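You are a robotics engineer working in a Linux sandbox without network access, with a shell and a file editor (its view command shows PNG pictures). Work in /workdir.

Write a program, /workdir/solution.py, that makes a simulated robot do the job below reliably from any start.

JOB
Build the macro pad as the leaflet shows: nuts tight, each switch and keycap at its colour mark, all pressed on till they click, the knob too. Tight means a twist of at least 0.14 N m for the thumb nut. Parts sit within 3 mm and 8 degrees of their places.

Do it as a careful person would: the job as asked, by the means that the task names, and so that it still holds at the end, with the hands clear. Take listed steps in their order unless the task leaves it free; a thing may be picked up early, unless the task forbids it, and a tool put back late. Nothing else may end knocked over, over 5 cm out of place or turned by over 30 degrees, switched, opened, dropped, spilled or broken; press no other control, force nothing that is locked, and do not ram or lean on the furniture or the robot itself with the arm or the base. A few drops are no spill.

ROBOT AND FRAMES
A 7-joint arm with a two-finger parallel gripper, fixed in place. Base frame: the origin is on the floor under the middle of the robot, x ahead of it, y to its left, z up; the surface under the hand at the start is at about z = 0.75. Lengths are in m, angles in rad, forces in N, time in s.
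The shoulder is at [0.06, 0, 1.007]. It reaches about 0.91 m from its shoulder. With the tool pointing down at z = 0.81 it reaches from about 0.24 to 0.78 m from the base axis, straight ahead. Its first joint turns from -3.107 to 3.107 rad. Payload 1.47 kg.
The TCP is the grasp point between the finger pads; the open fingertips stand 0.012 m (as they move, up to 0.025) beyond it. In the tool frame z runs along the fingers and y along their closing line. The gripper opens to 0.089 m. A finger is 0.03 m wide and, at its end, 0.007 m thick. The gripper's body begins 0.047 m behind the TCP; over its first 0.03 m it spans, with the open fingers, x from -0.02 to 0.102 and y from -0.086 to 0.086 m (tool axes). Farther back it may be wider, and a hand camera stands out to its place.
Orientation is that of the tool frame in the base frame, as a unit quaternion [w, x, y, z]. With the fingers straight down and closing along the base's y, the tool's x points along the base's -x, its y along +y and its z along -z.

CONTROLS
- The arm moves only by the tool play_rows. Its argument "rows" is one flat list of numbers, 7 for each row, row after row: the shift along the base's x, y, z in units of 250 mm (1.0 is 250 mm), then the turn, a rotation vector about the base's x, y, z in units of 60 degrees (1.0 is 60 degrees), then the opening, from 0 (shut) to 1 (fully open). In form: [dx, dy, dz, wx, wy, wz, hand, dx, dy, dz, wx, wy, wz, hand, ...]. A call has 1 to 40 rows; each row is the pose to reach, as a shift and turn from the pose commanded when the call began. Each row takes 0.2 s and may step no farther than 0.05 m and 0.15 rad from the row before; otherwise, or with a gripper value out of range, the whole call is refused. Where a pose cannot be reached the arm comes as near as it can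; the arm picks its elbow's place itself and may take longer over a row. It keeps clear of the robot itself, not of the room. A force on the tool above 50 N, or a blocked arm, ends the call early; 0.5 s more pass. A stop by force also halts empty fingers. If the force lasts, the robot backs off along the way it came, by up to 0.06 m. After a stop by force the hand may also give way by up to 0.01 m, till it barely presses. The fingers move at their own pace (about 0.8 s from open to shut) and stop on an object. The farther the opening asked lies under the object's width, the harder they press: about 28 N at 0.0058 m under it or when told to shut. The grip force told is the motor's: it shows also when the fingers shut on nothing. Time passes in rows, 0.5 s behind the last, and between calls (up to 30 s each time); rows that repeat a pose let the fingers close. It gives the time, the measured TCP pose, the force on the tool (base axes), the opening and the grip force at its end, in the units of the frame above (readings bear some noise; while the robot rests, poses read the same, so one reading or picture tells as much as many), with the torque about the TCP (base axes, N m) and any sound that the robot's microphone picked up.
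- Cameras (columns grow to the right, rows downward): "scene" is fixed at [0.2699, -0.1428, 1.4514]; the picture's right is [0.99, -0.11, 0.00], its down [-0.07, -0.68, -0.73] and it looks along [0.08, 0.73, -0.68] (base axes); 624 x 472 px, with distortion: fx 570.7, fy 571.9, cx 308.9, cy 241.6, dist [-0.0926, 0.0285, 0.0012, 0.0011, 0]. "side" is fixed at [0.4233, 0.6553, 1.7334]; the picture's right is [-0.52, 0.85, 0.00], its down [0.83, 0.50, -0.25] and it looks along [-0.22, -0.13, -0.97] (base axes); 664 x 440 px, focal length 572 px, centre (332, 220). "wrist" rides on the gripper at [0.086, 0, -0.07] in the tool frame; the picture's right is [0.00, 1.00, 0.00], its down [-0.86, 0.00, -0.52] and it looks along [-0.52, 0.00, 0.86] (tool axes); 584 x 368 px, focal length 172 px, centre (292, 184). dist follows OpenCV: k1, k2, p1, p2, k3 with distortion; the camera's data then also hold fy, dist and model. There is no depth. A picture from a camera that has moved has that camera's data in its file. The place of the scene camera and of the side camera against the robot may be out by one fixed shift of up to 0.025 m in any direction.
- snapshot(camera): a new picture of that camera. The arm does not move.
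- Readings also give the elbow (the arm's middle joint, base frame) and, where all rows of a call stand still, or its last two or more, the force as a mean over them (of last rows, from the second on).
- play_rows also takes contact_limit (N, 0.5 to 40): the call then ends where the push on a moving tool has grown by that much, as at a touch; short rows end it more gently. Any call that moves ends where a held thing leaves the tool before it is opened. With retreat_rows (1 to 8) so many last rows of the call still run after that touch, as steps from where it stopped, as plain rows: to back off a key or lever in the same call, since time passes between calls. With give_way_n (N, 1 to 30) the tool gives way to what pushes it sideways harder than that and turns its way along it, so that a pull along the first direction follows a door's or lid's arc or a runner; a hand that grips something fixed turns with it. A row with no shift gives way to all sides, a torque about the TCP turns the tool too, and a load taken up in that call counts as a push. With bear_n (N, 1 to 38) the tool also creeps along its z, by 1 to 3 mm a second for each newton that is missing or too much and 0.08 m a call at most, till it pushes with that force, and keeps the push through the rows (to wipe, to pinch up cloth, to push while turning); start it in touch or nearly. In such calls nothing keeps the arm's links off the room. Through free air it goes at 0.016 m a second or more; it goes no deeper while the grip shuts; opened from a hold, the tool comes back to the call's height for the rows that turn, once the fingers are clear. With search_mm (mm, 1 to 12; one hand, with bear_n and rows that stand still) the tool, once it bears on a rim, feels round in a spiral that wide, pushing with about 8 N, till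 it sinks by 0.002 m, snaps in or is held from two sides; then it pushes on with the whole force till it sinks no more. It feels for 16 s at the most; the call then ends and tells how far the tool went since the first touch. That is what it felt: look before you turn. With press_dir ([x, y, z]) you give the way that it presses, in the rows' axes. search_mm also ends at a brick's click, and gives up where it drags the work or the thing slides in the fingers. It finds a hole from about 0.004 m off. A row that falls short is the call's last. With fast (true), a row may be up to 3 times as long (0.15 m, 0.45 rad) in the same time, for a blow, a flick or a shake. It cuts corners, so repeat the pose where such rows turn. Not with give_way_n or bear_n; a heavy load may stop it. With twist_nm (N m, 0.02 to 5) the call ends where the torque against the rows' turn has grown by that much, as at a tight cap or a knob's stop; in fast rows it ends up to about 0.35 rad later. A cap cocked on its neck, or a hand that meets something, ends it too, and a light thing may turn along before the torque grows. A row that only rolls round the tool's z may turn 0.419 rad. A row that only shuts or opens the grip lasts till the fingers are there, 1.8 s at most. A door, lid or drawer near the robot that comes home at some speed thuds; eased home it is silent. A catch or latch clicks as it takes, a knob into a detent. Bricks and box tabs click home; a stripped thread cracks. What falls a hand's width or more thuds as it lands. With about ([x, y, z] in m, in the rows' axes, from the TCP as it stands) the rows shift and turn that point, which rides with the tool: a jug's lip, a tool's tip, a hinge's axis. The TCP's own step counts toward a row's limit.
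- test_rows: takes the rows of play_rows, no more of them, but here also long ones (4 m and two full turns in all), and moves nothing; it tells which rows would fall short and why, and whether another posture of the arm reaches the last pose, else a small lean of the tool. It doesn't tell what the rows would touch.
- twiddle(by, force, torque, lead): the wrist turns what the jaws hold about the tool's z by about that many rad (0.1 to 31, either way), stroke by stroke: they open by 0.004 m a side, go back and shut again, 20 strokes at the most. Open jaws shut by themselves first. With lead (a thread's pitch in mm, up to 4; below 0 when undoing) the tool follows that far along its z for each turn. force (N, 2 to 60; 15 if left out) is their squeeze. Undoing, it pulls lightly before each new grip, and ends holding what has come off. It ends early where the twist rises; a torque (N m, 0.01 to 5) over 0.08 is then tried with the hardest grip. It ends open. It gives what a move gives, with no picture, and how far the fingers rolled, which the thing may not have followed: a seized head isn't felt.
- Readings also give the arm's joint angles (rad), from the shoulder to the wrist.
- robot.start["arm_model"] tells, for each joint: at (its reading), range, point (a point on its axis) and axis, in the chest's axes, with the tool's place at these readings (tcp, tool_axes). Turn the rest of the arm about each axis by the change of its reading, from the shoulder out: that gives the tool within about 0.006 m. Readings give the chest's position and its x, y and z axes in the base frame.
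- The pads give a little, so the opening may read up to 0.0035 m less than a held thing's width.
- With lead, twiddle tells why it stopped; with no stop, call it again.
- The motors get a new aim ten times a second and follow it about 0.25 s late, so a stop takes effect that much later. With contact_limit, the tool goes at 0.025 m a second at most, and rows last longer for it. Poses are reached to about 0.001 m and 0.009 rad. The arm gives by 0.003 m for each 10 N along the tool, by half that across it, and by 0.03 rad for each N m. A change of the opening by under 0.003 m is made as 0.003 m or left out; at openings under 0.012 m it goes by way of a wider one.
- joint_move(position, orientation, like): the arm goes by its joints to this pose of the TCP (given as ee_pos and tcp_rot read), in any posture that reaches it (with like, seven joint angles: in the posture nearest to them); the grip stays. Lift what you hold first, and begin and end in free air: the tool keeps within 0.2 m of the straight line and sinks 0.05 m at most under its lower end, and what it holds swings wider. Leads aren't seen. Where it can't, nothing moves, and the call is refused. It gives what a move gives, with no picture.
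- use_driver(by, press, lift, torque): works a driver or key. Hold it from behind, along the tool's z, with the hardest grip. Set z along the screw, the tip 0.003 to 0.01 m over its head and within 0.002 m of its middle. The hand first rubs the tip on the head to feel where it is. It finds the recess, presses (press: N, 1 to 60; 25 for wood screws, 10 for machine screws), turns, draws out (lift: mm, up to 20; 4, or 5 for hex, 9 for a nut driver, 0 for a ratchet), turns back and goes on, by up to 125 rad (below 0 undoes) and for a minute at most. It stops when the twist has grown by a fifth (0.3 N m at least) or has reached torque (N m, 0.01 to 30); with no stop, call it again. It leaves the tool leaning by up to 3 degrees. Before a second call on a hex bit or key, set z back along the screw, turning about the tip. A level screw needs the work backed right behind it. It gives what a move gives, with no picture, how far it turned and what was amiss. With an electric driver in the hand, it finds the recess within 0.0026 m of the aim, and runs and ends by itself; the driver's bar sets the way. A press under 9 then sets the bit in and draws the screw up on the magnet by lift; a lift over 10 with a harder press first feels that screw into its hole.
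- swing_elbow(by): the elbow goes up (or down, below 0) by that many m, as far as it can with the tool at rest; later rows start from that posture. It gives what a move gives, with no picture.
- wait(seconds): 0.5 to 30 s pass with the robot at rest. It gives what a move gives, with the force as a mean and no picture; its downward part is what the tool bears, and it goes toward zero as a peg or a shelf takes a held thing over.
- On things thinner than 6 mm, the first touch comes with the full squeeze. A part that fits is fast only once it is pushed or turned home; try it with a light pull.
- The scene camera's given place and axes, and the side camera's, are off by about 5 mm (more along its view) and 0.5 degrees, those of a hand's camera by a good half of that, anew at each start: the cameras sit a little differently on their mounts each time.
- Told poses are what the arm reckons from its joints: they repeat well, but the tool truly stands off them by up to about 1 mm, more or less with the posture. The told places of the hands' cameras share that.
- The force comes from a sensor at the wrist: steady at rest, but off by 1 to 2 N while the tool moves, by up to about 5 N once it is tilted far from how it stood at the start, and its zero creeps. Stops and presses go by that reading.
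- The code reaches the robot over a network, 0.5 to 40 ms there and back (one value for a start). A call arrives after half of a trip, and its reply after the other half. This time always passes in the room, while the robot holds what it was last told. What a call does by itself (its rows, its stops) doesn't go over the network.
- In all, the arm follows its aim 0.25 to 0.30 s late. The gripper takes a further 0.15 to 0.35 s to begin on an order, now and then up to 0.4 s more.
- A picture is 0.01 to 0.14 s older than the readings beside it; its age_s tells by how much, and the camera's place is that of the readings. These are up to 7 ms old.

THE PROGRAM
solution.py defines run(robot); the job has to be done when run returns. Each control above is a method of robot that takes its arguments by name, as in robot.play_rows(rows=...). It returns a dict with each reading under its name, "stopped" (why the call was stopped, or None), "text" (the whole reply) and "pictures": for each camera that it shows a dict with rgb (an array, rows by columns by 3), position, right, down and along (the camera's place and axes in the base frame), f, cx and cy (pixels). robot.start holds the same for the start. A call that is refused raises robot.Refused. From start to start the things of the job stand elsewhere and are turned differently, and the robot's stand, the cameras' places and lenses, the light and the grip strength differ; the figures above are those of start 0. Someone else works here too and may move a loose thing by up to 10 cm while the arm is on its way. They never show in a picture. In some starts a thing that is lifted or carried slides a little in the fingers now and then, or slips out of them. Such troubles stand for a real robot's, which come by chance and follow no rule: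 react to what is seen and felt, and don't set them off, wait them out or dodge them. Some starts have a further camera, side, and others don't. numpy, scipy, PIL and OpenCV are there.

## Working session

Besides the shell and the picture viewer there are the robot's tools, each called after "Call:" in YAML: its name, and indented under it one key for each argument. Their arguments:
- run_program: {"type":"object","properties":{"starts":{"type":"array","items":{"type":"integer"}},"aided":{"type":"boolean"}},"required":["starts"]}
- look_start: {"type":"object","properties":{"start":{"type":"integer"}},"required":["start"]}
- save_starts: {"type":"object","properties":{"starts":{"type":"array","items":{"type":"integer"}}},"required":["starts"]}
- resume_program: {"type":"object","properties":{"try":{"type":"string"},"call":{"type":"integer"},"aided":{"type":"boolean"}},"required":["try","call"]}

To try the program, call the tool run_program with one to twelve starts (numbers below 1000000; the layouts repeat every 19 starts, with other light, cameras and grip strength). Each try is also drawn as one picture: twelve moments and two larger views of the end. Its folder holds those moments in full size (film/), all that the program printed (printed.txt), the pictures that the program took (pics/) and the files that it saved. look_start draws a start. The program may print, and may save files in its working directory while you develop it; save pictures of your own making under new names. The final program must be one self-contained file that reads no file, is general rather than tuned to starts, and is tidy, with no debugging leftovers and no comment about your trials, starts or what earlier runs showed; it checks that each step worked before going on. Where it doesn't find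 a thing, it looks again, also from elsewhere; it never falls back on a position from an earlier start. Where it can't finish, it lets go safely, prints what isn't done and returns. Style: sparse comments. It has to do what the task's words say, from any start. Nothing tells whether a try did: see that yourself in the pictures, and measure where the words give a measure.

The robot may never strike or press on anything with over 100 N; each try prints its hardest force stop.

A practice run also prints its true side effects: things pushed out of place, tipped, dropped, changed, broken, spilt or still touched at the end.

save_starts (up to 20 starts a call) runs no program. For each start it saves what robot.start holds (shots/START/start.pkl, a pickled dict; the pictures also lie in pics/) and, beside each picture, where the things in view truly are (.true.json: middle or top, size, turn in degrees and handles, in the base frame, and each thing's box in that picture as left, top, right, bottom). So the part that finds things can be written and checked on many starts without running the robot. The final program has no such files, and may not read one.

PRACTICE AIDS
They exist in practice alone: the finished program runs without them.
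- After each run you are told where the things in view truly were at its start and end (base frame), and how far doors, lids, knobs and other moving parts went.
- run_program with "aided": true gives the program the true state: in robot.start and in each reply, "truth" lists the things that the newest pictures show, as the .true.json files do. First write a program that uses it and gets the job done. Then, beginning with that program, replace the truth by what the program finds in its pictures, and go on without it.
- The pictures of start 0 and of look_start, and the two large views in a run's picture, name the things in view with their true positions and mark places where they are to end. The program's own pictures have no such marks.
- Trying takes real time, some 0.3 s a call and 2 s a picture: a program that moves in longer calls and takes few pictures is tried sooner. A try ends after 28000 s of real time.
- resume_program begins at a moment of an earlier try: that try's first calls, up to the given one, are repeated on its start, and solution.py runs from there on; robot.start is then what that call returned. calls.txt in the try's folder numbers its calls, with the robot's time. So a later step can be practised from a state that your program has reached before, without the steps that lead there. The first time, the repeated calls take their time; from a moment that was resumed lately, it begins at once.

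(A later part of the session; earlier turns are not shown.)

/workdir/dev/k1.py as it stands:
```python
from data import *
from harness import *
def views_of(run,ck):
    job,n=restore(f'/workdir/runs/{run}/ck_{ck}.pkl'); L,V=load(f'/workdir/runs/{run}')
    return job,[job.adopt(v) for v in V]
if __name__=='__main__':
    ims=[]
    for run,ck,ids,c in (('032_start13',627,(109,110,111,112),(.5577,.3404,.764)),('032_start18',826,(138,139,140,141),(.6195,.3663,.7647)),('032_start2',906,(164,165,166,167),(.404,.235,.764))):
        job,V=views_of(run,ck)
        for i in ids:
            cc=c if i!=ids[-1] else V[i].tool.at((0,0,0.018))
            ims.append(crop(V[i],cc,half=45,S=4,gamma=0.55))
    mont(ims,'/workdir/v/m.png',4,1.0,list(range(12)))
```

```bash
cd /workdir; cat src/h_bench.py
```

```text
# ---------------------------------------------------------------- finding, taking and setting down

class Thing:
    """A part of the kit. Its foot is to end at (x, y, z) mm on the base, after sliding down by `travel`."""

    def __init__(self, kind, x, y, z, travel):
        self.kind, self.flat, self.travel = kind, isinstance(kind, Layer), travel * MM
        self.foot = np.zeros(3) if self.flat else -UP * kind.height / 2
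        self.seat = Pose(np.eye(3), np.array([x, y, z]) * MM - self.foot)
        self.pose, self.built, self.pressed, self.failed, self.tries = None, False, False, [], 0


class Bench(Station):
    def __init__(self, robot, things):
        super().__init__(robot)
        self.things, self.base, self.parts_area = things, None, None

    def others(self, thing):
        return [other for other in self.things if other is not thing and other.pose is not None]

    def relief(self, thing, margin=0.0, counts=lambda loose: True, guessed=()):
        known = [solid for other in self.others(thing) if other.built or counts(other) for solid in solids_of(other.kind, other.pose)]
        return Relief(self.mat, [*known, *guessed, *solids(BASE_BLOCKS, self.base)], margin)

    def crowding(self, thing, spots):
        """How closely other things stand round the spots, from 0 to 4."""
        return sum(self.relief(thing, margin)(spots) > self.mat.p[2] + MM for margin in (0.014, 0.02, 0.026, 0.034))

    def survey(self):
        views = self.get_bearings()
        for attempt in range(3):
            for thing in self.things:
                if thing.flat:
                    merit, pose = find_layer(thing.kind, views, self.mat)
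                    thing.pose = pose if merit > 0.3 else None
                    note(thing.kind.name, merit, pose)
            layers = [thing.pose for thing in self.others(None)]
            merit, self.base = find_base(views, self.mat, layers)
            note("base", merit, self.base)
            if merit > 0.3:
                break
            views = self.sweep(0.1, 0.02 * attempt)
        else:
            raise Stuck("the base isn't found")
        small = [thing for thing in self.things if not thing.flat]
        found = find_parts(views, Relief(self.mat), [thing.kind for thing in small],
                           lambda point: any(on_layer(pose, point) for pose in layers + [self.base]))
        for kind, pose in found:
            next(thing for thing in small if thing.kind is kind and thing.pose is None).pose = pose
        xs = [self.mat.local(pose.p)[0] for _, pose in found] or [0.0, 0.2]
        self.parts_area = max(min(xs), 0.03 - MAT_SIZE[0] / 2) + 0.02, min(max(xs), MAT_SIZE[0] / 2 - 0.035)
        note("missing", [thing.kind.name for thing in self.things if thing.pose is None])

    def occupied(self, thing, point):
        return any(np.linalg.norm(point - other.pose.p) < 7 * MM for other in self.others(thing)
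                   if not other.flat and (other.built or other.kind is thing.kind))

    def confirm(self, thing, views, guess, lenient=False):
        """Takes the thing's pose from close pictures, if they show it near the guess. A toppled part shows but faintly."""
        kind = thing.kind
        if thing.flat:
            pose = either_way(kind, views, fit_layer(kind, views, guess))
            merit = min(score(kind.shape, views, pose), score(kind.details, views, pose) + 0.15)
            note("confirm", kind.name, merit, pose)
            if merit < 0.4:
                return False
            pose = pose.shifted(UP * max(0, -Relief(self.mat).gap(pose.at(kind.hull))))
            sunk = -self.relief(thing).gap(pose.at(kind.hull))
            pose = pose.shifted(UP * sunk * (0 < sunk < 2 * MM and np.linalg.norm(pose.p - self.base.p) > 0.03))
        else:
            relief = self.relief(thing, -2 * MM)
            merit, pose = fit_part(kind, views, guess.p, relief)
            note("confirm", kind.name, merit, pose, *[score(BORE, views, pose)] * (kind is KNOB))
            if merit < (0.34 if lenient and (kind is KNOB or pose.tilt > TOPPLED) else 0.45) or self.occupied(thing, pose.p):
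                return False
            for twin in self.things:
                if twin.kind is not kind and kind.square and twin.kind.colour == kind.colour and not twin.built:
                    rival, where = fit_part(twin.kind, views, pose.p, self.relief(twin, -2 * MM) if twin.pose is None else Relief(self.mat))
                    if rival > merit:
                        note("twin", rival)
                        thing.pose, twin.pose = twin.pose, where
                        return False
            # a knob on its top shows its bore; else the two ends of a round part look alike
            if kind is KNOB and pose.tilt < TOPPLED:
                pose = pose.turned_over() if score(BORE, views, pose) > 0.2 else pose
            elif not kind.square and pose.R[:, 2] @ (thing.pose or guess).R[:, 2] < 0:
                pose = pose.turned_over()
            if not kind.square and pose.tilt < 0.3 and np.linalg.norm((self.base @ thing.seat).local(pose.p)[:2]) < 3 * MM:
                pose = refine(kind.shape, views, Pose(self.base.R, pose.p), FREE * (1, 1, 1, 0, 0, 0), reaches=(2, 1.5))
                thing.pose = pose
                return True
            leaning = refine(kind.shape, views, pose, FREE * (1, 1, 1, 0.5, 0.5, kind.square), reaches=(1.5, 1.5))
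            doubt = 0.15 if relief.even(pose.p) or kind is KNOB else 0.03
            if leaning.tilt > UPRIGHT and score(kind.shape, views, leaning, kind.colour) > merit + doubt:
                pose = leaning
            sink = pose.at(thing.foot)[2] - relief(pose.p)
            if pose.tilt < UPRIGHT and sink < 4 * MM and relief(pose.p) < self.mat.p[2] + MM:
                pose = refine(kind.shape, views, pose.shifted(-sink * UP), FLAT * (1, 1, 1, 1, 1, kind.square), reaches=(2, 1.5))
        thing.pose = pose
        return True

    def guesses(self, thing, views):
        if not thing.flat:
            return [pose for _, pose in find_parts(views, self.relief(thing, -2 * MM), [thing.kind] * 4, lambda point: self.occupied(thing, point))]
        results = sorted((find_layer(thing.kind, views, self.mat, height) for height in (5 * MM, 22 * MM)), key=lambda result: -result[0])
        return [pose for merit, pose in results if merit > 0.25]

    def locate(self, thing):
        """Looks where the thing was last, then round that place, then over the whole desk."""
        views = []
        if thing.pose is not None:
            views = self.inspect(thing.pose.p, thing.tries)
            if self.confirm(thing, views, thing.pose, thing.pose.tilt > TOPPLED and not thing.failed):
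                return
        for look, sweep in enumerate((None, (0.135, -0.02), (0.1, -0.1), (0.1, 0.07), (0.12, -0.04))):
            views = self.sweep(*sweep) if sweep else views
            for guess in self.guesses(thing, views) if views else ():
                note("search", thing.kind.name, guess)
                if self.confirm(thing, self.inspect(guess.p, thing.tries + look), guess, look == 4):
                    return
        raise Stuck(f"the {thing.kind.name} isn't found")

    def let_go(self, room=6 * MM):
        """Opens a little and draws the fingers back along their length."""
        arm = self.arm
        arm.set_grip(arm.opening + room)
        arm.shift(-0.02 * arm.aim.R[:, 2], step=0.007)
        self.rise()

    def pushes(self, thing):
        """Ways to push a part with the back of the shut fingers, as (cost, tool at the start, shift)."""
        middle, points, hand = thing.pose.p, thing.pose.at(thing.kind.shape.points), hand_points(0, 0)
        tight, fixed = self.relief(thing, 1.5 * MM), self.relief(thing, 1.5 * MM, lambda loose: False)
        ways = np.array([level(angle) for angle in np.radians(range(0, 360, 15))])
        for way, crowd in zip(ways, self.crowding(thing, middle + 0.02 * ways)):
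            behind = middle + way * (((points - middle) @ way).min() - 0.016) + UP * (points[:, 2].min() + 3 * MM + tip_depth(0) - middle[2])
            for yaw in heading(way) + np.array([0.5, -0.5]) * np.pi:
                for aside in np.array([0, 8, -8]) * MM:
                    tool = Pose(pointing_down(yaw), behind + aside * level(yaw))
                    moving = np.r_[tool.at(hand), middle + 0.6 * (points - middle)]
                    if (reachable(tool) and clear_of_backdrop(self.mat, tool) and tight.gap(tool.at(hand)) > 0
                            and all(fixed.gap(moving + way * gone) > 0 for gone in (0.008, 0.016, 0.024))):
                        cost = crowd + 60 * abs(aside) + 0.1 * abs(wrist_roll(tool)) + 5 * np.linalg.norm(middle + 0.02 * way - self.mat.p)
                        yield cost, tool, 0.024 * way

    def make_room(self, thing):
        """Sets a loose neighbour of a hemmed-in part aside, or else pushes the part toward free room."""
        neighbours = [other for other in self.others(thing) if not other.built and np.linalg.norm(other.pose.p - thing.pose.p) < 0.04]
        for other in sorted(neighbours, key=lambda other: np.linalg.norm(other.pose.p - thing.pose.p)):
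            self.locate(other)
            if self.set_aside(other):
                return
        _, tool, shift = min(self.pushes(thing), key=lambda push: push[0], default=(0, None, None))
        note("nudge", tool, shift)
        if tool and self.go(tool, grip=0):
            self.arm.shift(shift, step=0.003, contact_limit=4)
            thing.pose = thing.pose.shifted(0.85 * (self.arm.pose.p - tool.p))
            self.arm.shift(-0.2 * shift)
            for other in neighbours:
                self.locate(other)

    def choose_grasp(self, thing, wanted=(0, 0)):
        grasps = layer_grasps(thing.kind, thing.pose, bool(thing.failed)) if thing.flat else part_grasps(thing.kind, thing.pose, wanted)
        # a layer that hasn't been seen may lie right under this one
        under = [(thing.pose, np.array([LENGTH, WIDTH]) / 2, 0) for other in self.things if thing.flat and other.flat and other.pose is None]
        return best_grasp(grasps, self.relief(thing, 1.2 * MM, guessed=under), self.relief(thing, 3.5 * MM), thing.failed)

    def set_aside(self, thing):
        grasp = self.choose_grasp(thing)
        taken = grasp is not None and self.take(thing, grasp)
        if taken:
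            self.set_down()
        return taken

    def take(self, thing, grasp):
        """Grips the thing. False where it missed."""
        arm, kind = self.arm, thing.kind
        note("grasp", grasp.ready, grasp.cost, grasp.hold(grasp.tool), grasp.width, grasp.opening, thing.pose.inverse() @ grasp.tool)
        if not self.go(grasp.tool.shifted(-0.026 * grasp.tool.R[:, 2]), grip=grasp.opening):
            thing.failed.append(grasp.tool)
            return False
        view, grasp.unloaded = self.look(), arm.force
        pose = refine(kind.shape, [view], thing.pose, np.array([2 * MM, 2 * MM, 0, 0, 0, 0.02 * (kind not in (NUT, KNOB))]))
        note("hover", score(kind.shape, [view], pose, kind.colour), thing.pose.inverse() @ pose)
        if score(kind.shape, [view], pose, kind.colour) < 0.15:
            return False
        tool, thing.pose = pose @ thing.pose.inverse() @ grasp.tool, pose
        tips = fingertips(grasp.opening, grasp.opening)
        dip = tip_depth(grasp.width) - tip_depth(grasp.opening)
        gap = self.relief(thing, -1.5 * MM).gap(tool.at(tips))
        if gap < dip + 1.6 * MM:
            # a thin hold: take the height from a touch on the support
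            if not arm.move(tool.shifted(UP * 3 * MM), tool.shifted(-UP * (gap + 2.5 * MM)), step=0.003, rest=1, contact_limit=3):
                note("touched", arm.pose.p - tool.p, gap)
                if abs(arm.pose.p[2] + gap - tool.p[2]) < 3 * MM:
                    thing.pose = pose = pose.shifted(UP * (arm.pose.p[2] + gap - tool.p[2]))
                    tool = Pose(tool.R, (*tool.p[:2], arm.pose.p[2] + gap))
                    arm.shift(UP * (gap - 1.3 * MM * thing.flat))
        else:
            arm.move(tool, rest=1, contact_limit=4)
        short = (tool.p - arm.pose.p) @ tool.R[:, 2]
        if short < 2 * MM or grasp.hold(grasp.tool.shifted(-short * tool.R[:, 2])) > 0.25:
            # the fingertips dip as they close, so round a wide thing they close no farther than a full squeeze needs
            arm.set_grip(grasp.width - 9 * MM if grasp.width > 0.03 else 0)
            note("gripped", arm.opening, arm.force, short)
            if abs(arm.opening - grasp.width) < (3 if grasp.ready else 5) * MM:
                self.load, self.held, arm.holding = thing, arm.pose.inverse() @ pose, arm.opening
                self.held = self.held.shifted(EY * ((tool.inverse() @ pose).p[1] - self.held.p[1]))
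                if not thing.flat:
                    self.held.R = squared(kind, self.held.R)
                return True
            arm.set_grip(grasp.opening)
        note("missed", short)
        thing.failed.append(tool)
        arm.shift(-0.02 * tool.R[:, 2])
        return False

    def measure_load(self, view):
        """Takes the load's pose in the fingers from a picture. False if it isn't seen near where it was."""
        kind, tool = self.load.kind, self.arm.pose
        guess = tool @ self.held
        if self.load.flat:
            pose = fit_layer(kind, [view], guess, 0.8)
        else:
            sight, fits = unit(guess.p - view.camera.p), []

            def unlikely(R, p):
                return 15 * np.linalg.norm(p - guess.p, axis=1) + 25 * abs((p - guess.p) @ sight)

            for rock, doubt in ((0, 0), (0.15, 0.12)):
                spread = np.array([2 * MM, 0, 1.5 * MM, 0, rock, 0])
                pose = evolve(kind.shape, [view], guess.R[None], guess.p[None], spread, kind.colour, unlikely, tool.R, keep=12, brood=16)[0]
                pose = refine(kind.shape, [view], pose, spread / 5 + (0, 0.3 * MM, 0, 0, 0, 0), tool.R, (1.5, 1.5))
                fits.append((score(kind.shape, [view], pose, kind.colour) - doubt - unlikely(None, pose.p[None])[0], pose))
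            pose = max(fits, key=lambda fit: fit[0])[1]
        merit = score(kind.shape, [view], pose, kind.colour)
        note("in hand", merit, Pose(tool.R.T @ pose.R @ guess.R.T @ tool.R, (pose.p - guess.p) @ tool.R))
        if merit > 0.3:
            self.held = tool.inverse() @ pose
        return merit > 0.3

    def places_for_part(self, thing):
        """Tool poses that stand the load on a free patch of the mat, or tip it toward standing."""
        top = self.held.R[:, 2]
        pitch = wrap(np.arctan2(top[0], -top[2]) - 0.8) + 0.8
        tips = pitch > -TOPPLED and abs(top[1]) < 0.8
        spots = plane_grid(self.mat, self.parts_area, (-0.09, 0.1), 0.01).reshape(-1, 3)
        crowd = self.crowding(thing, spots)
        for spot, near in zip(spots[crowd < 4], crowd[crowd < 4]):
            for roll in np.arange(-3, 4) * 0.6:
                R = pointing_down(azimuth(spot) + roll, np.clip(pitch, -0.25, 1.1) if tips else 0)
                turned = abs(roll) if tips else 5 * abs(wrap(heading(R @ top) - azimuth(spot)))
                cost = np.linalg.norm(spot - self.arm.aim.p) + 0.15 * near + 0.02 * turned + 0.1 * (np.linalg.norm(spot - SHOULDER) > 0.7)
                yield cost, Pose(R, spot - R @ self.held.p)

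    def places_for_layer(self, thing):
        """Tool poses that lay the load level where an upright hand reaches it, on the mat or aslant on other layers."""
        small, whole, now = self.relief(thing, 0.014, lambda loose: not loose.flat), self.relief(thing), self.arm.aim @ self.held
        for spot in plane_grid(self.mat, (-0.36, 0.3), (-0.1, 0.101), 0.0125).reshape(-1, 3):
            for yaw in self.mat.yaw + wrap(now.yaw - self.mat.yaw, np.pi) * np.array([1, 0.5, 0]):
                pose = Pose.flat(*spot, now.yaw + wrap(yaw - now.yaw, np.pi))
                points = pose.at(thing.kind.hull)
                if small(points).max() < spot[2] + MM and spare_reach(Pose(pointing_down(0), spot + 0.03 * UP)) > 0.01:
                    under = whole(points)
                    flush = any(abs(wrap(other.pose.yaw - yaw, np.pi)) < 0.15 and abs(other.pose.local(spot)[1]) < 0.01
                                for other in self.others(thing) if other.flat)
                    cost = np.linalg.norm(spot - now.p) + 30 * (under.max() - under.mean()) + flush + (self.mat.local(points)[:, 1].min() < -0.14)
                    yield cost, pose @ self.held.inverse()

    def set_down(self):
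        arm, thing = self.arm, self.load
        self.rise()
        self.measure_load(self.look())
        relief, points = self.relief(thing, 2 * MM), self.held.at(thing.kind.hull)
        hand = np.r_[hand_points(arm.opening + 6 * MM, arm.opening), WRIST]
        for _, tool in sorted((self.places_for_layer if thing.flat else self.places_for_part)(thing), key=lambda place: place[0]):
            gaps = relief.gap(tool.at(points)), relief.gap(tool.at(hand))
            tool = tool.shifted(-min(gaps) * UP)
            if gaps[0] < gaps[1] + 8 * MM and reachable(tool) and clear_of_backdrop(self.mat, tool):
                note("set down", tool)
                if self.go(tool.shifted(0.012 * UP)):
                    arm.move(tool.shifted(-6 * MM * UP), step=0.003, contact_limit=2.5)
                break
        else:
            arm.shift(-UP * (relief.gap(arm.aim.at(np.r_[points, hand])) + 6 * MM), step=0.003, contact_limit=2.5)
        thing.pose = arm.pose @ self.held
        self.let_go(9 * MM)
```

```bash
cd /workdir; cat src/e_parts.py; cat dev/z6.py; cat dev/sub.py
```

```text
# ---------------------------------------------------------------- the parts (drawn in mm)

LENGTH, WIDTH = 232 * MM, 54 * MM
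HOLES = np.array([(-101, 8, 0), (101, 8, 0)]) * MM
KEYS = [-72.5 + 22.5 * i for i in range(6)]
SHAFT, MARKS = 72, -18
# heights over the underside of the base
BASE_TOP, PLATE_TOP, STUD_TOP, SHAFT_TOP = 14, 22, 29.4, 33


class Kind:
    """A small part, with its frame at its middle. The fingertips stay `floor` over its foot;
    `blocks` (x, y, top, half length, half width, rounding) cover it as seen from above."""

    def __init__(self, name, colour, shape, height, width, square, floor, blocks):
        self.name, self.colour, self.square = name, colour, square
        self.height, self.width, self.floor = height * MM, width * MM, floor * MM
        self.shape = shape.lowered(self.height / 2)
        self.hull = self.shape.points[::3].astype(float)
        self.blocks = np.array(blocks) * MM - (0, 0, self.height / 2, 0, 0, 0)


def keycap(colour):
    top = 10.9
    legends = {"red": [circle(6.8, top, sides=12)], "orange": [rect(6.6, 6.6, top)], "yellow": [circle(8.6, top, sides=4)],
               "green": [cross(9.6, 2.4, top)], "blue": [circle(9, top, sides=12), circle(4, top, sides=8)],
               "purple": [rect(8.6, 8.6, top), rect(4.4, 4.4, top)]}
    shape = loft([rect(17.5, 17.5, 0), rect(17.5, 17.5, 4.3), rect(13.4, 13.4, top)], 2.5, 0.3, 1)
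    shape = sum((decal(ring, 2) for ring in legends[colour]), shape)
    return Kind(colour + " keycap", colour, shape, top, 18, True, 0.8, [(0, 0, top, 9, 9, 0)])


def switch(colour):
    foot = rect(13.6, 13.6, 0)
    body = [row for a, b in zip(foot, np.roll(foot, -1, 0)) for row in edge_rows(a, b, unit(unit(a + b) - 0.3 * UP), 0 * UP, 2.5 * MM, 0, 0)]
    housing = loft([rect(15.5, 15.5, 4.8), rect(15.5, 15.5, 9.7), rect(12.6, 12.6, 11.6)], 2.5, 0.3, 1)
    shape = housing + Shape(body) + decal(cross(4.1, 1.3, 15.4), 2)
    return Kind(colour + " switch", colour, shape, 15.4, 15.6, True, 5.6, [(0, 0, 11.6, 7.8, 7.8, 0), (0, 0, 15.4, 0, 0, 2.5)])


KEYCAPS, SWITCHES = {c: keycap(c) for c in COLOURS}, {c: switch(c) for c in COLOURS}
NUT = Kind("thumb nut", "brass", loft([circle(21.5, 0), circle(21.5, 10.6)], 3, 0.7, 1)
           + decal(circle(6.3, 10.6, sides=12), 2) + decal(circle(6.3, 0, sides=12), 2, -UP), 10.6, 21.6, False, 2, [(0, 0, 10.6, 0, 0, 11)])
# the knob's side mirrors what it stands on, so its top counts twice
KNOB = Kind("knob", None, loft([circle(22, 0), circle(22, 15), circle(20.3, 16)], 3, 0.7, 0) + decal(circle(21.4, 16), 3),
            16, 22, False, 5, [(0, 0, 16, 0, 0, 11)])
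BORE = decal(circle(7.3, 8, sides=12), 2)


class Layer:
    """A flat part. Its frame lies at the middle of its underside, with the stud holes toward +y.
    `strips` (middle, width) are what the fingers can close on."""

    colour = None

    def __init__(self, name, thickness, rings=(), window=(), blocks=(), strips=()):
        self.name, self.thickness = name, thickness * MM
        holes = Shape([row for hole in HOLES for row in decal(circle(6.7, thickness, hole[:2] / MM, 12), 2).rows])
        self.lopsided = sum((decal(ring, 4) for ring in rings), holes)
        self.details = sum((decal(ring, 4) for ring in window), self.lopsided)
        self.shape = self.details + decal(rect(LENGTH / MM, WIDTH / MM, thickness), 5)
        self.hull = box_corners(np.linspace(-0.5, 0.5, 24) * LENGTH, np.linspace(-0.5, 0.5, 7) * WIDTH, (0,))
        self.blocks = np.array([(0, 0, thickness, LENGTH / 2 / MM, WIDTH / 2 / MM, 0), *blocks]) * MM
        self.strips = np.array([(0, WIDTH / MM), *strips]) * MM


BOARD = Layer("circuit board", 2, [rect(11.9, 11.9, 5.1, (SHAFT, 0))], blocks=[(SHAFT, 0, 5.5, 6, 6, 0), (SHAFT, 0, 19, 0, 0, 3)])
SPACER = Layer("spacer", 4, window=[rect(171.8, 23.6, 4)], strips=[(-19.4, 15.2), (19.4, 15.2)])
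PLATE = Layer("switch plate", 2, [circle(7.7, 2, (SHAFT, 0), 12)] + [rect(14.8, 14.8, 2, (x, 0)) for x in KEYS]
              + [rect(16, 7, 2, (x, MARKS)) for x in KEYS])
BASE = loft([rect(230.5, 53.2, z, (0, 0.35)) for z in (2, 13)], 5, 1)
STUDS = Shape([row for x, y, _ in HOLES / MM
               for row in loft([circle(d, z, (x, y), 12) for d, z in ((4.4, 13), (4.4, 29), (3, 30))], 1.5, 0.3).rows])
BASE_BLOCKS = np.array([(0, 0, BASE_TOP, 116, 27, 0)] + [(x, y, STUD_TOP, 0, 0, 2.5) for x, y, _ in HOLES / MM]) * MM
MAT_OUTLINE = decal(rect(MAT_SIZE[0] / MM, MAT_SIZE[1] / MM, 0), 8)


def solids(blocks, pose):
    """Blocks as (frame of the top face, half sizes, rounding)."""
    return [(pose @ Pose.flat(*block[:3], 0), block[3:5], block[5]) for block in blocks]


def solids_of(kind, pose):
    if isinstance(kind, Layer) or pose.tilt < 0.15:
        return solids(kind.blocks, pose)
    frame = Pose.flat(*pose.p, heading(min(pose.R.T, key=lambda axis: abs(axis[2]))))
    points = frame.local(pose.at(kind.shape.points))
    low, high = points.min(0), points.max(0)
    return solids(np.array([[*(low + high)[:2] / 2, high[2], *(high - low)[:2] / 2, 0]]), frame)


class Relief:
    """The heights of the known things on the desk, each grown sideways by `margin`."""

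    CORNER, SIZE = np.array([-0.7, -0.3]), np.array([1400, 700])

    def __init__(self, mat, things=(), margin=0.0):
        self.mat = mat
        self.z = np.full(self.SIZE[::-1], mat.p[2] - MAT_SIZE[2])
        for top, half, rounding in [(mat, np.array(MAT_SIZE[:2]) / 2, 0), *things]:
            cells = self.cells(top.at(box_corners(*np.outer(half + rounding + margin + MM, (-1, 1)), (0,))))
            (x0, y0), (x1, y1) = cells.min(0), cells.max(0) + 1
            gx, gy = np.meshgrid(np.arange(x0, x1) * MM + self.CORNER[0], np.arange(y0, y1) * MM + self.CORNER[1])
            d = mat.at(np.dstack([gx, gy, 0 * gx])) - top.p
            d[..., 2] = -d[..., :2] @ top.R[:2, 2] / top.R[2, 2]
            out = abs(d @ top.R[:, :2]) - half
            inside = np.linalg.norm(np.maximum(out, 0), axis=2) + np.minimum(out.max(2), 0) <= rounding + margin
            patch = self.z[y0:y1, x0:x1]
            patch[inside] = np.maximum(patch, top.p[2] + d[..., 2])[inside]

    def cells(self, points):
        return np.clip(np.round((self.mat.local(points)[..., :2] - self.CORNER) / MM).astype(int), 0, self.SIZE - 1)

    def __call__(self, points):
        cells = self.cells(points)
        return self.z[cells[..., 1], cells[..., 0]]

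    def even(self, point):
        return np.ptp(self(point + box_corners(*[np.linspace(-15, 15, 7) * MM] * 2, (0,)))) < MM

    def gap(self, points):
        return (points[..., 2] - self(points)).min(-1)


# ---------------------------------------------------------------- finding them

def nearest_views(views, point, count):
    def merit(view):
        seen = lookup(view.free, view.project(point + 0.012 * np.array([EX, EY, -EX, -EY])))
        return float(seen.mean()) / np.linalg.norm(view.camera.p - point)

    return [view for view in sorted(views, key=merit, reverse=True)[:count] if merit(view) > 0]


def overhead(views, grid, paint):
    """The weighted mean over the pictures of paint(view), seen from straight above."""
    total, weights = 0, 0
    for view in views:
        uv = view.project(grid)
        weight = (lookup(view.free, uv) > 0.99) / ((grid - view.camera.p) ** 2).sum(2) ** 2
        total, weights = total + lookup(paint(view), uv) * weight, weights + weight
    return (total / np.maximum(weights, 1e-6)).astype(np.float32), weights > 0


def peaks(image, radius, count, floor):
    image, found = image.copy(), []
    while len(found) < count and image.max() > floor:
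        row, column = np.unravel_index(image.argmax(), image.shape)
        found.append((row, column))
        cv2.circle(image, (int(column), int(row)), radius, -1e9, -1)
    return found


DESK = (-0.48, 0.48), (-0.18, 0.22)


def colour_spots(views, relief, colour, count):
    grid = plane_grid(relief.mat, *DESK, 2 * MM)
    grid[..., 2] = relief(grid) + 6 * MM
    share, _ = overhead(views, grid, lambda view: colour_share(view, colour))
    core, wide = cv2.GaussianBlur(share, (0, 0), 2.2), cv2.GaussianBlur(share, (0, 0), 8)
    return [grid[spot] for spot in peaks(core - 1.4 * wide, 8, count, 0.07)]


def round_spots(views, mat, radius, heights, count):
    """Where the pictures agree on a level circle of that radius."""
    step, best, places = MM, 0, 0
    gx, gy = np.meshgrid(*[np.arange(-16, 17)] * 2)
    ring, angle = np.exp(-0.5 * (np.hypot(gx, gy) - radius / step) ** 2), 2 * np.arctan2(gy, gx)
    for height in heights:
        grid = plane_grid(mat.shifted(height * UP), *DESK, step)
        total, weights = 0, 1e-6
        for view in views:
            rgb, seen = view.from_above(grid)
            grey = cv2.GaussianBlur(np.log(rgb.mean(2) + 30), (0, 0), 0.8)
            dx, dy = (cv2.Sobel(grey, -1, *order, ksize=1, scale=0.5) for order in ((1, 0), (0, 1)))
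            norm = dx * dx + dy * dy + 0.015 ** 2
            weight = cv2.erode(seen.astype(np.float32), np.ones((9, 9))) / ((grid - view.camera.p) ** 2).sum(2) ** 2
            total, weights = total + np.array([dx * dx - dy * dy, 2 * dx * dy]) / norm * weight, weights + weight
        found = sum(correlate(part / weights, (ring * wave(angle) / ring.sum()).astype(np.float32)) for part, wave in zip(total, (np.cos, np.sin)))
        places, best = np.where((found > best)[..., None], grid, places), np.maximum(found, best)
    return [places[spot] for spot in peaks(best, 14, count, 0.08)]


def fit_part(kind, views, near, relief, span=4 * MM):
    """The best pose of a loose part near a point, and its score. It may stand, lean, or lie on its side or top."""
    spins = np.radians(np.arange(0, 90, 15)) if kind.square else [0.0]
    unpropped = 0.15 * (relief.even(near) or kind is KNOB)

    def floating(R, p):
        gap = relief.gap(np.einsum("hij,nj->hni", R, kind.hull) + p[:, None])
        leans = (0.6 < R[:, 2, 2]) & (R[:, 2, 2] < 0.9999)
        return np.minimum(0.3, 30 * np.maximum(0, -gap - 2.5 * MM)) + np.minimum(0.1, 10 * np.maximum(0, gap - 3 * MM)) + unpropped * leans

    def leaning(tilts, count, spins):
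        ways = 2 * np.pi * np.arange(count) / count
        return [turn(level(way) * tilt) @ turn(UP * (spin + way)) for tilt in tilts for way in ways for spin in spins]

    families = [(leaning([0], 1, spins), 0.0, 0.0), (leaning([0.4], 6, spins[::2]), 0.25, 0.03), (leaning([1.0, 1.45], 12, [0.0]), 0.25, 0.06)]
    if kind.colour in COLOURS:
        families.append((leaning([np.pi], 1, spins) + leaning([2.7], 12, [0.0]), 0.2, 0.1))
    shifts = box_corners(*[(-span, 0, span)] * 2, (0,))
    results = []
    for turns, give, doubt in families:
        R = np.repeat(turns, len(shifts), 0)
        p = np.tile(shifts, (len(turns), 1)) + near
        p[:, 2] -= relief.gap(np.einsum("hij,nj->hni", R, kind.hull) + p[:, None])
        spread = np.array([2.5 * MM, 2.5 * MM, 2 * MM, give, give, 0.2 * kind.square])
        pose = evolve(kind.shape, views, R, p, spread, kind.colour, floating, keep=12)[0]
        pose = refine(kind.shape, views, pose, FREE * (1, 1, 1, give > 0, give > 0, kind.square), reaches=(2, 1.5))
        if kind in SWITCHES.values() and pose.tilt < 0.8:
            # a switch shows a bright stem, or else its dark underside
            stem = pose.at(box_corners((-MM, MM), (-MM, MM), (kind.height / 2,)))
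            doubt += 0.2 * all(view.from_above(stem)[0].max() < 80 for view in views)
        results.append((score(kind.shape, views, pose, kind.colour) - doubt - floating(pose.R[None], pose.p[None])[0], pose))
    return max(results, key=lambda result: result[0])


def fit_mat(views, rough):
    shifts = box_corners(*[np.arange(-21, 22, 3) * MM] * 2, (0,))
    R = np.array([turn(UP * yaw) @ rough.R for yaw in np.radians(np.arange(-3, 3.1, 1))])
    pose = evolve(MAT_OUTLINE, views, np.repeat(R, len(shifts), 0), np.tile(shifts, (len(R), 1)) + rough.p, np.array([3, 3, 2, 0, 0, 10]) * MM)[0]
    return refine(MAT_OUTLINE, views, pose, FREE * (1, 1, 1, 0, 0, 1))


def find_parts(views, relief, wanted, taken):
    """A pose for each entry of the wanted kinds that the pictures show, as (kind, pose) pairs, the likeliest first."""
    options = []
    for colour in {kind.colour for kind in wanted}:
        spots = colour_spots(views, relief, colour, 5) if colour else round_spots(views, relief.mat, 10.5 * MM, (16 * MM, 11 * MM), 24)
        for spot in spots:
            near = nearest_views(views, spot, 4)
            for kind in {kind for kind in wanted if kind.colour == colour} if near else ():
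                if colour or plainness(near[0], spot) > 0.6 and not taken(spot):
                    merit, pose = fit_part(kind, near, spot, relief)
                    options.append((merit, kind, pose))
    found, wanted = [], list(wanted)
    for merit, kind, pose in sorted(options, key=lambda option: (option[1] is KNOB, -option[0])):
        if kind in wanted and merit > 0.25 and not taken(pose.p) and all(np.linalg.norm(pose.p - other.p) > 0.013 for _, other in found):
            wanted.remove(kind)
            found.append((kind, pose))
    return found


def plainness(view, point):
    """The share of colourless pixels round a point."""
    patch = point + box_corners(*[np.linspace(-5, 5, 5) * MM] * 2, (0,))
    return float(np.mean(hue_sat(view.from_above(patch)[0][None])[1] < 0.3))


def on_layer(pose, points, margin=0.0):
    return (abs(pose.local(points)[..., :2]) < (LENGTH / 2 + margin, WIDTH / 2 + margin)).all(-1)


def whiteness(view):
    _, sat, value = hue_sat(view.rgb)
    return ramp(sat, 0.3, 0.2) * ramp(value, 115, 150)


def layer_guesses(layer, views, frame):
    """Rough level poses of a layer, from its colours seen from above."""
    step, size = 3 * MM, 91
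    grid = plane_grid(frame, (-0.6, 0.6), (-0.25, 0.25), step)

    def bar(length, width, yaw, centre=(0, 0)):
        return bar_kernel(size, length, width, yaw, step, centre)

    def contrast(inner, outer):
        return inner / inner.sum() - outer / outer.sum()

    if layer is PLATE:
        images = [overhead(views, grid, lambda view: colour_share(view, colour))[0] for colour in COLOURS]
    else:
        images = [overhead(views, grid, whiteness if layer is SPACER else lambda view: colour_share(view, "board"))[0]]
    guesses = []
    for yaw in np.radians(np.arange(0, 360 if layer is PLATE else 180, 3)):
        if layer is PLATE:
            marks = [bar(0.016, 0.007, yaw, (x * MM, MARKS * MM)) for x in KEYS]
            kernels = [contrast(mark, bar(0.14, 0.03, yaw, (-0.016, -0.012)) - mark) / 6 for mark in marks]
        else:
            body = bar(LENGTH, WIDTH, yaw) - bar(0.172, 0.023, yaw) * (layer is SPACER)
            kernels = [contrast(body, bar(LENGTH + 0.02, WIDTH + 0.02, yaw) - body)]
        fit = sum(correlate(image, kernel) for image, kernel in zip(images, kernels))
        spot = np.unravel_index(fit.argmax(), fit.shape)
        guesses.append((fit[spot], Pose.flat(*grid[spot], frame.yaw + yaw)))
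    kept = []
    for _, pose in sorted(guesses, key=lambda guess: -guess[0]):
        if all(np.linalg.norm(pose.p - other.p) > 0.02 or abs(wrap(pose.yaw - other.yaw)) > 0.2 for other in kept):
            kept.append(pose)
    return kept[:2]


def fit_layer(layer, views, guess, spread=1.0):
    rng = np.random.default_rng(0)
    spread = spread * np.array([4 * MM, 4 * MM, 4 * MM, 0.15, 0.03, 0.02])
    steps = rng.normal(size=(300, 6)) * spread * rng.uniform(0, 1, (300, 1))
    R, p = guess.R @ turn(steps[:, 3:]), guess.p + steps[:, :3] @ guess.R.T
    pose = evolve(layer.shape, views, R, p, spread * 0.7, axes=guess.R, keep=16)[0]
    return refine(layer.shape, views, pose, FREE)


def either_way(layer, views, pose):
    """The pose or its half turn, whichever puts the holes where they show."""
    other = refine(layer.shape, views, pose @ Pose.flat(0, 0, 0, np.pi), FREE)
    return max((pose, other), key=lambda pose: score(layer.lopsided, views, pose))


def find_layer(layer, views, mat, height=9 * MM):
    results = []
    for guess in layer_guesses(layer, views, mat.shifted(height * UP)):
        near = nearest_views(views, guess.p, 5) or views
        pose = either_way(layer, near, fit_layer(layer, near, guess))
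        results.append((score(layer.shape, near, pose), pose))
    return max(results, key=lambda result: result[0])


def find_base(views, mat, layers):
    """The block with the two studs: a bar of the layers' size that is none of them."""
    step = 2 * MM
    grid = plane_grid(mat.shifted(BASE_TOP * MM * UP), (-0.45, 0.45), (-0.2, 0.2), step)
    gx, gy = np.gradient(cv2.GaussianBlur(overhead(views, grid, lambda view: np.log(view.rgb.mean(2) + 30))[0], (0, 0), 0.7))[::-1]
    norm = gx * gx + gy * gy + 0.02 ** 2
    field = np.array([gx * gx - gy * gy, 2 * gx * gy]) / norm
    for pose in layers:
        field[:, on_layer(pose, grid, 8 * MM)] = 0
    guesses = []
    for yaw in np.radians(np.arange(-90, 90, 2)):
        ky, kx = np.gradient(cv2.GaussianBlur(bar_kernel(131, LENGTH, WIDTH, yaw, step), (0, 0), 0.8))
        fit = correlate(field[0], kx * kx - ky * ky) + correlate(field[1], 2 * kx * ky)
        fit[(abs(mat.local(grid)[..., :2]) > np.array(MAT_SIZE[:2]) / 2 - 0.02).any(2)] = 0
        guesses += [(fit[spot], Pose.flat(*grid[spot][:2], mat.p[2], mat.yaw + yaw)) for spot in peaks(fit, 15, 2, 0)]
    results = []
    for _, guess in sorted(guesses, key=lambda guess: -guess[0])[:4]:
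        near = nearest_views(views, guess.p, 6)
        pose = evolve(BASE, near, guess.R[None], guess.p[None], np.array([3, 3, 0, 0, 0, 15]) * MM, brood=16, keep=12)[0]
        pose = refine(BASE, near, pose, FLAT)
        results += [(score(BASE, near, pose) + score(STUDS, near, way), way) for way in (pose, pose @ Pose.flat(0, 0, 0, np.pi))]
    return max(results, key=lambda result: result[0])


from k1 import *
sets=pickle.load(open('/workdir/dev/inv.pkl','rb'))
def under(w=14,f=12.2,ch=1.5,h=4.8,cr=0.5):
    body=loft([rect(f,f,0),rect(w,w,ch),rect(w,w,h)],2.5,cr)
    return (body+loft([rect(15.5,15.5,h),rect(15.5,15.5,9.7),rect(12.6,12.6,11.6)],2.5,0.3,1,foot=False)).lowered(7.7*MM)
def fit(shape,col,vs,near,mat):
    rel=Relief(mat); hull=SWITCHES[col].hull
    ways=2*np.pi*np.arange(12)/12; turns=[turn(level(w)*t)@turn(UP*w) for t in (2.7,3.1) for w in ways]
    shifts=box_corners(*[(-.004,0,.004)]*2,(0,))
    R=np.repeat(turns,len(shifts),0); p=np.tile(shifts,(len(turns),1))+near
    p[:,2]-=rel.gap(np.einsum("hij,nj->hni",R,hull)+p[:,None])
    pose=evolve(shape,vs,R,p,np.array([2.5*MM,2.5*MM,2*MM,.2,.2,.2]),col,keep=12)[0]
    pose=refine(shape,vs,pose,FREE,reaches=(2,1.5)); return score(shape,vs,pose,col),pose
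if __name__=='__main__':
    S=under()
    poses=[]
    for col,vs,near,mat in sets:
        m,p=fit(S,col,vs,near,mat); poses.append(p); print(col,round(m,2),show(p),round(score(S,vs,p),2),round(np.degrees(p.tilt)),mm(Relief(mat).gap(p.at(SWITCHES[col].hull))))
    for kw in ({},dict(w=13.6),dict(w=14.4),dict(f=11.5),dict(f=13),dict(ch=1),dict(ch=2.2),dict(h=4.3),dict(h=5.4),dict(cr=0.25),dict(cr=1)):
        S=under(**kw); print(kw,round(np.mean([score(S,vs,refine(S,vs,p,FREE,reaches=(2,1.5)),col) for (col,vs,_,_),p in zip(sets,poses)]),3))
def sub(p,*pairs):
    p='/workdir/src/'+p+'.py'; s=open(p).read()
    for a,b in pairs:
        assert s.count(a)==1,(p,a,s.count(a))
        s=s.replace(a,b)
    open(p,'w').write(s)
```

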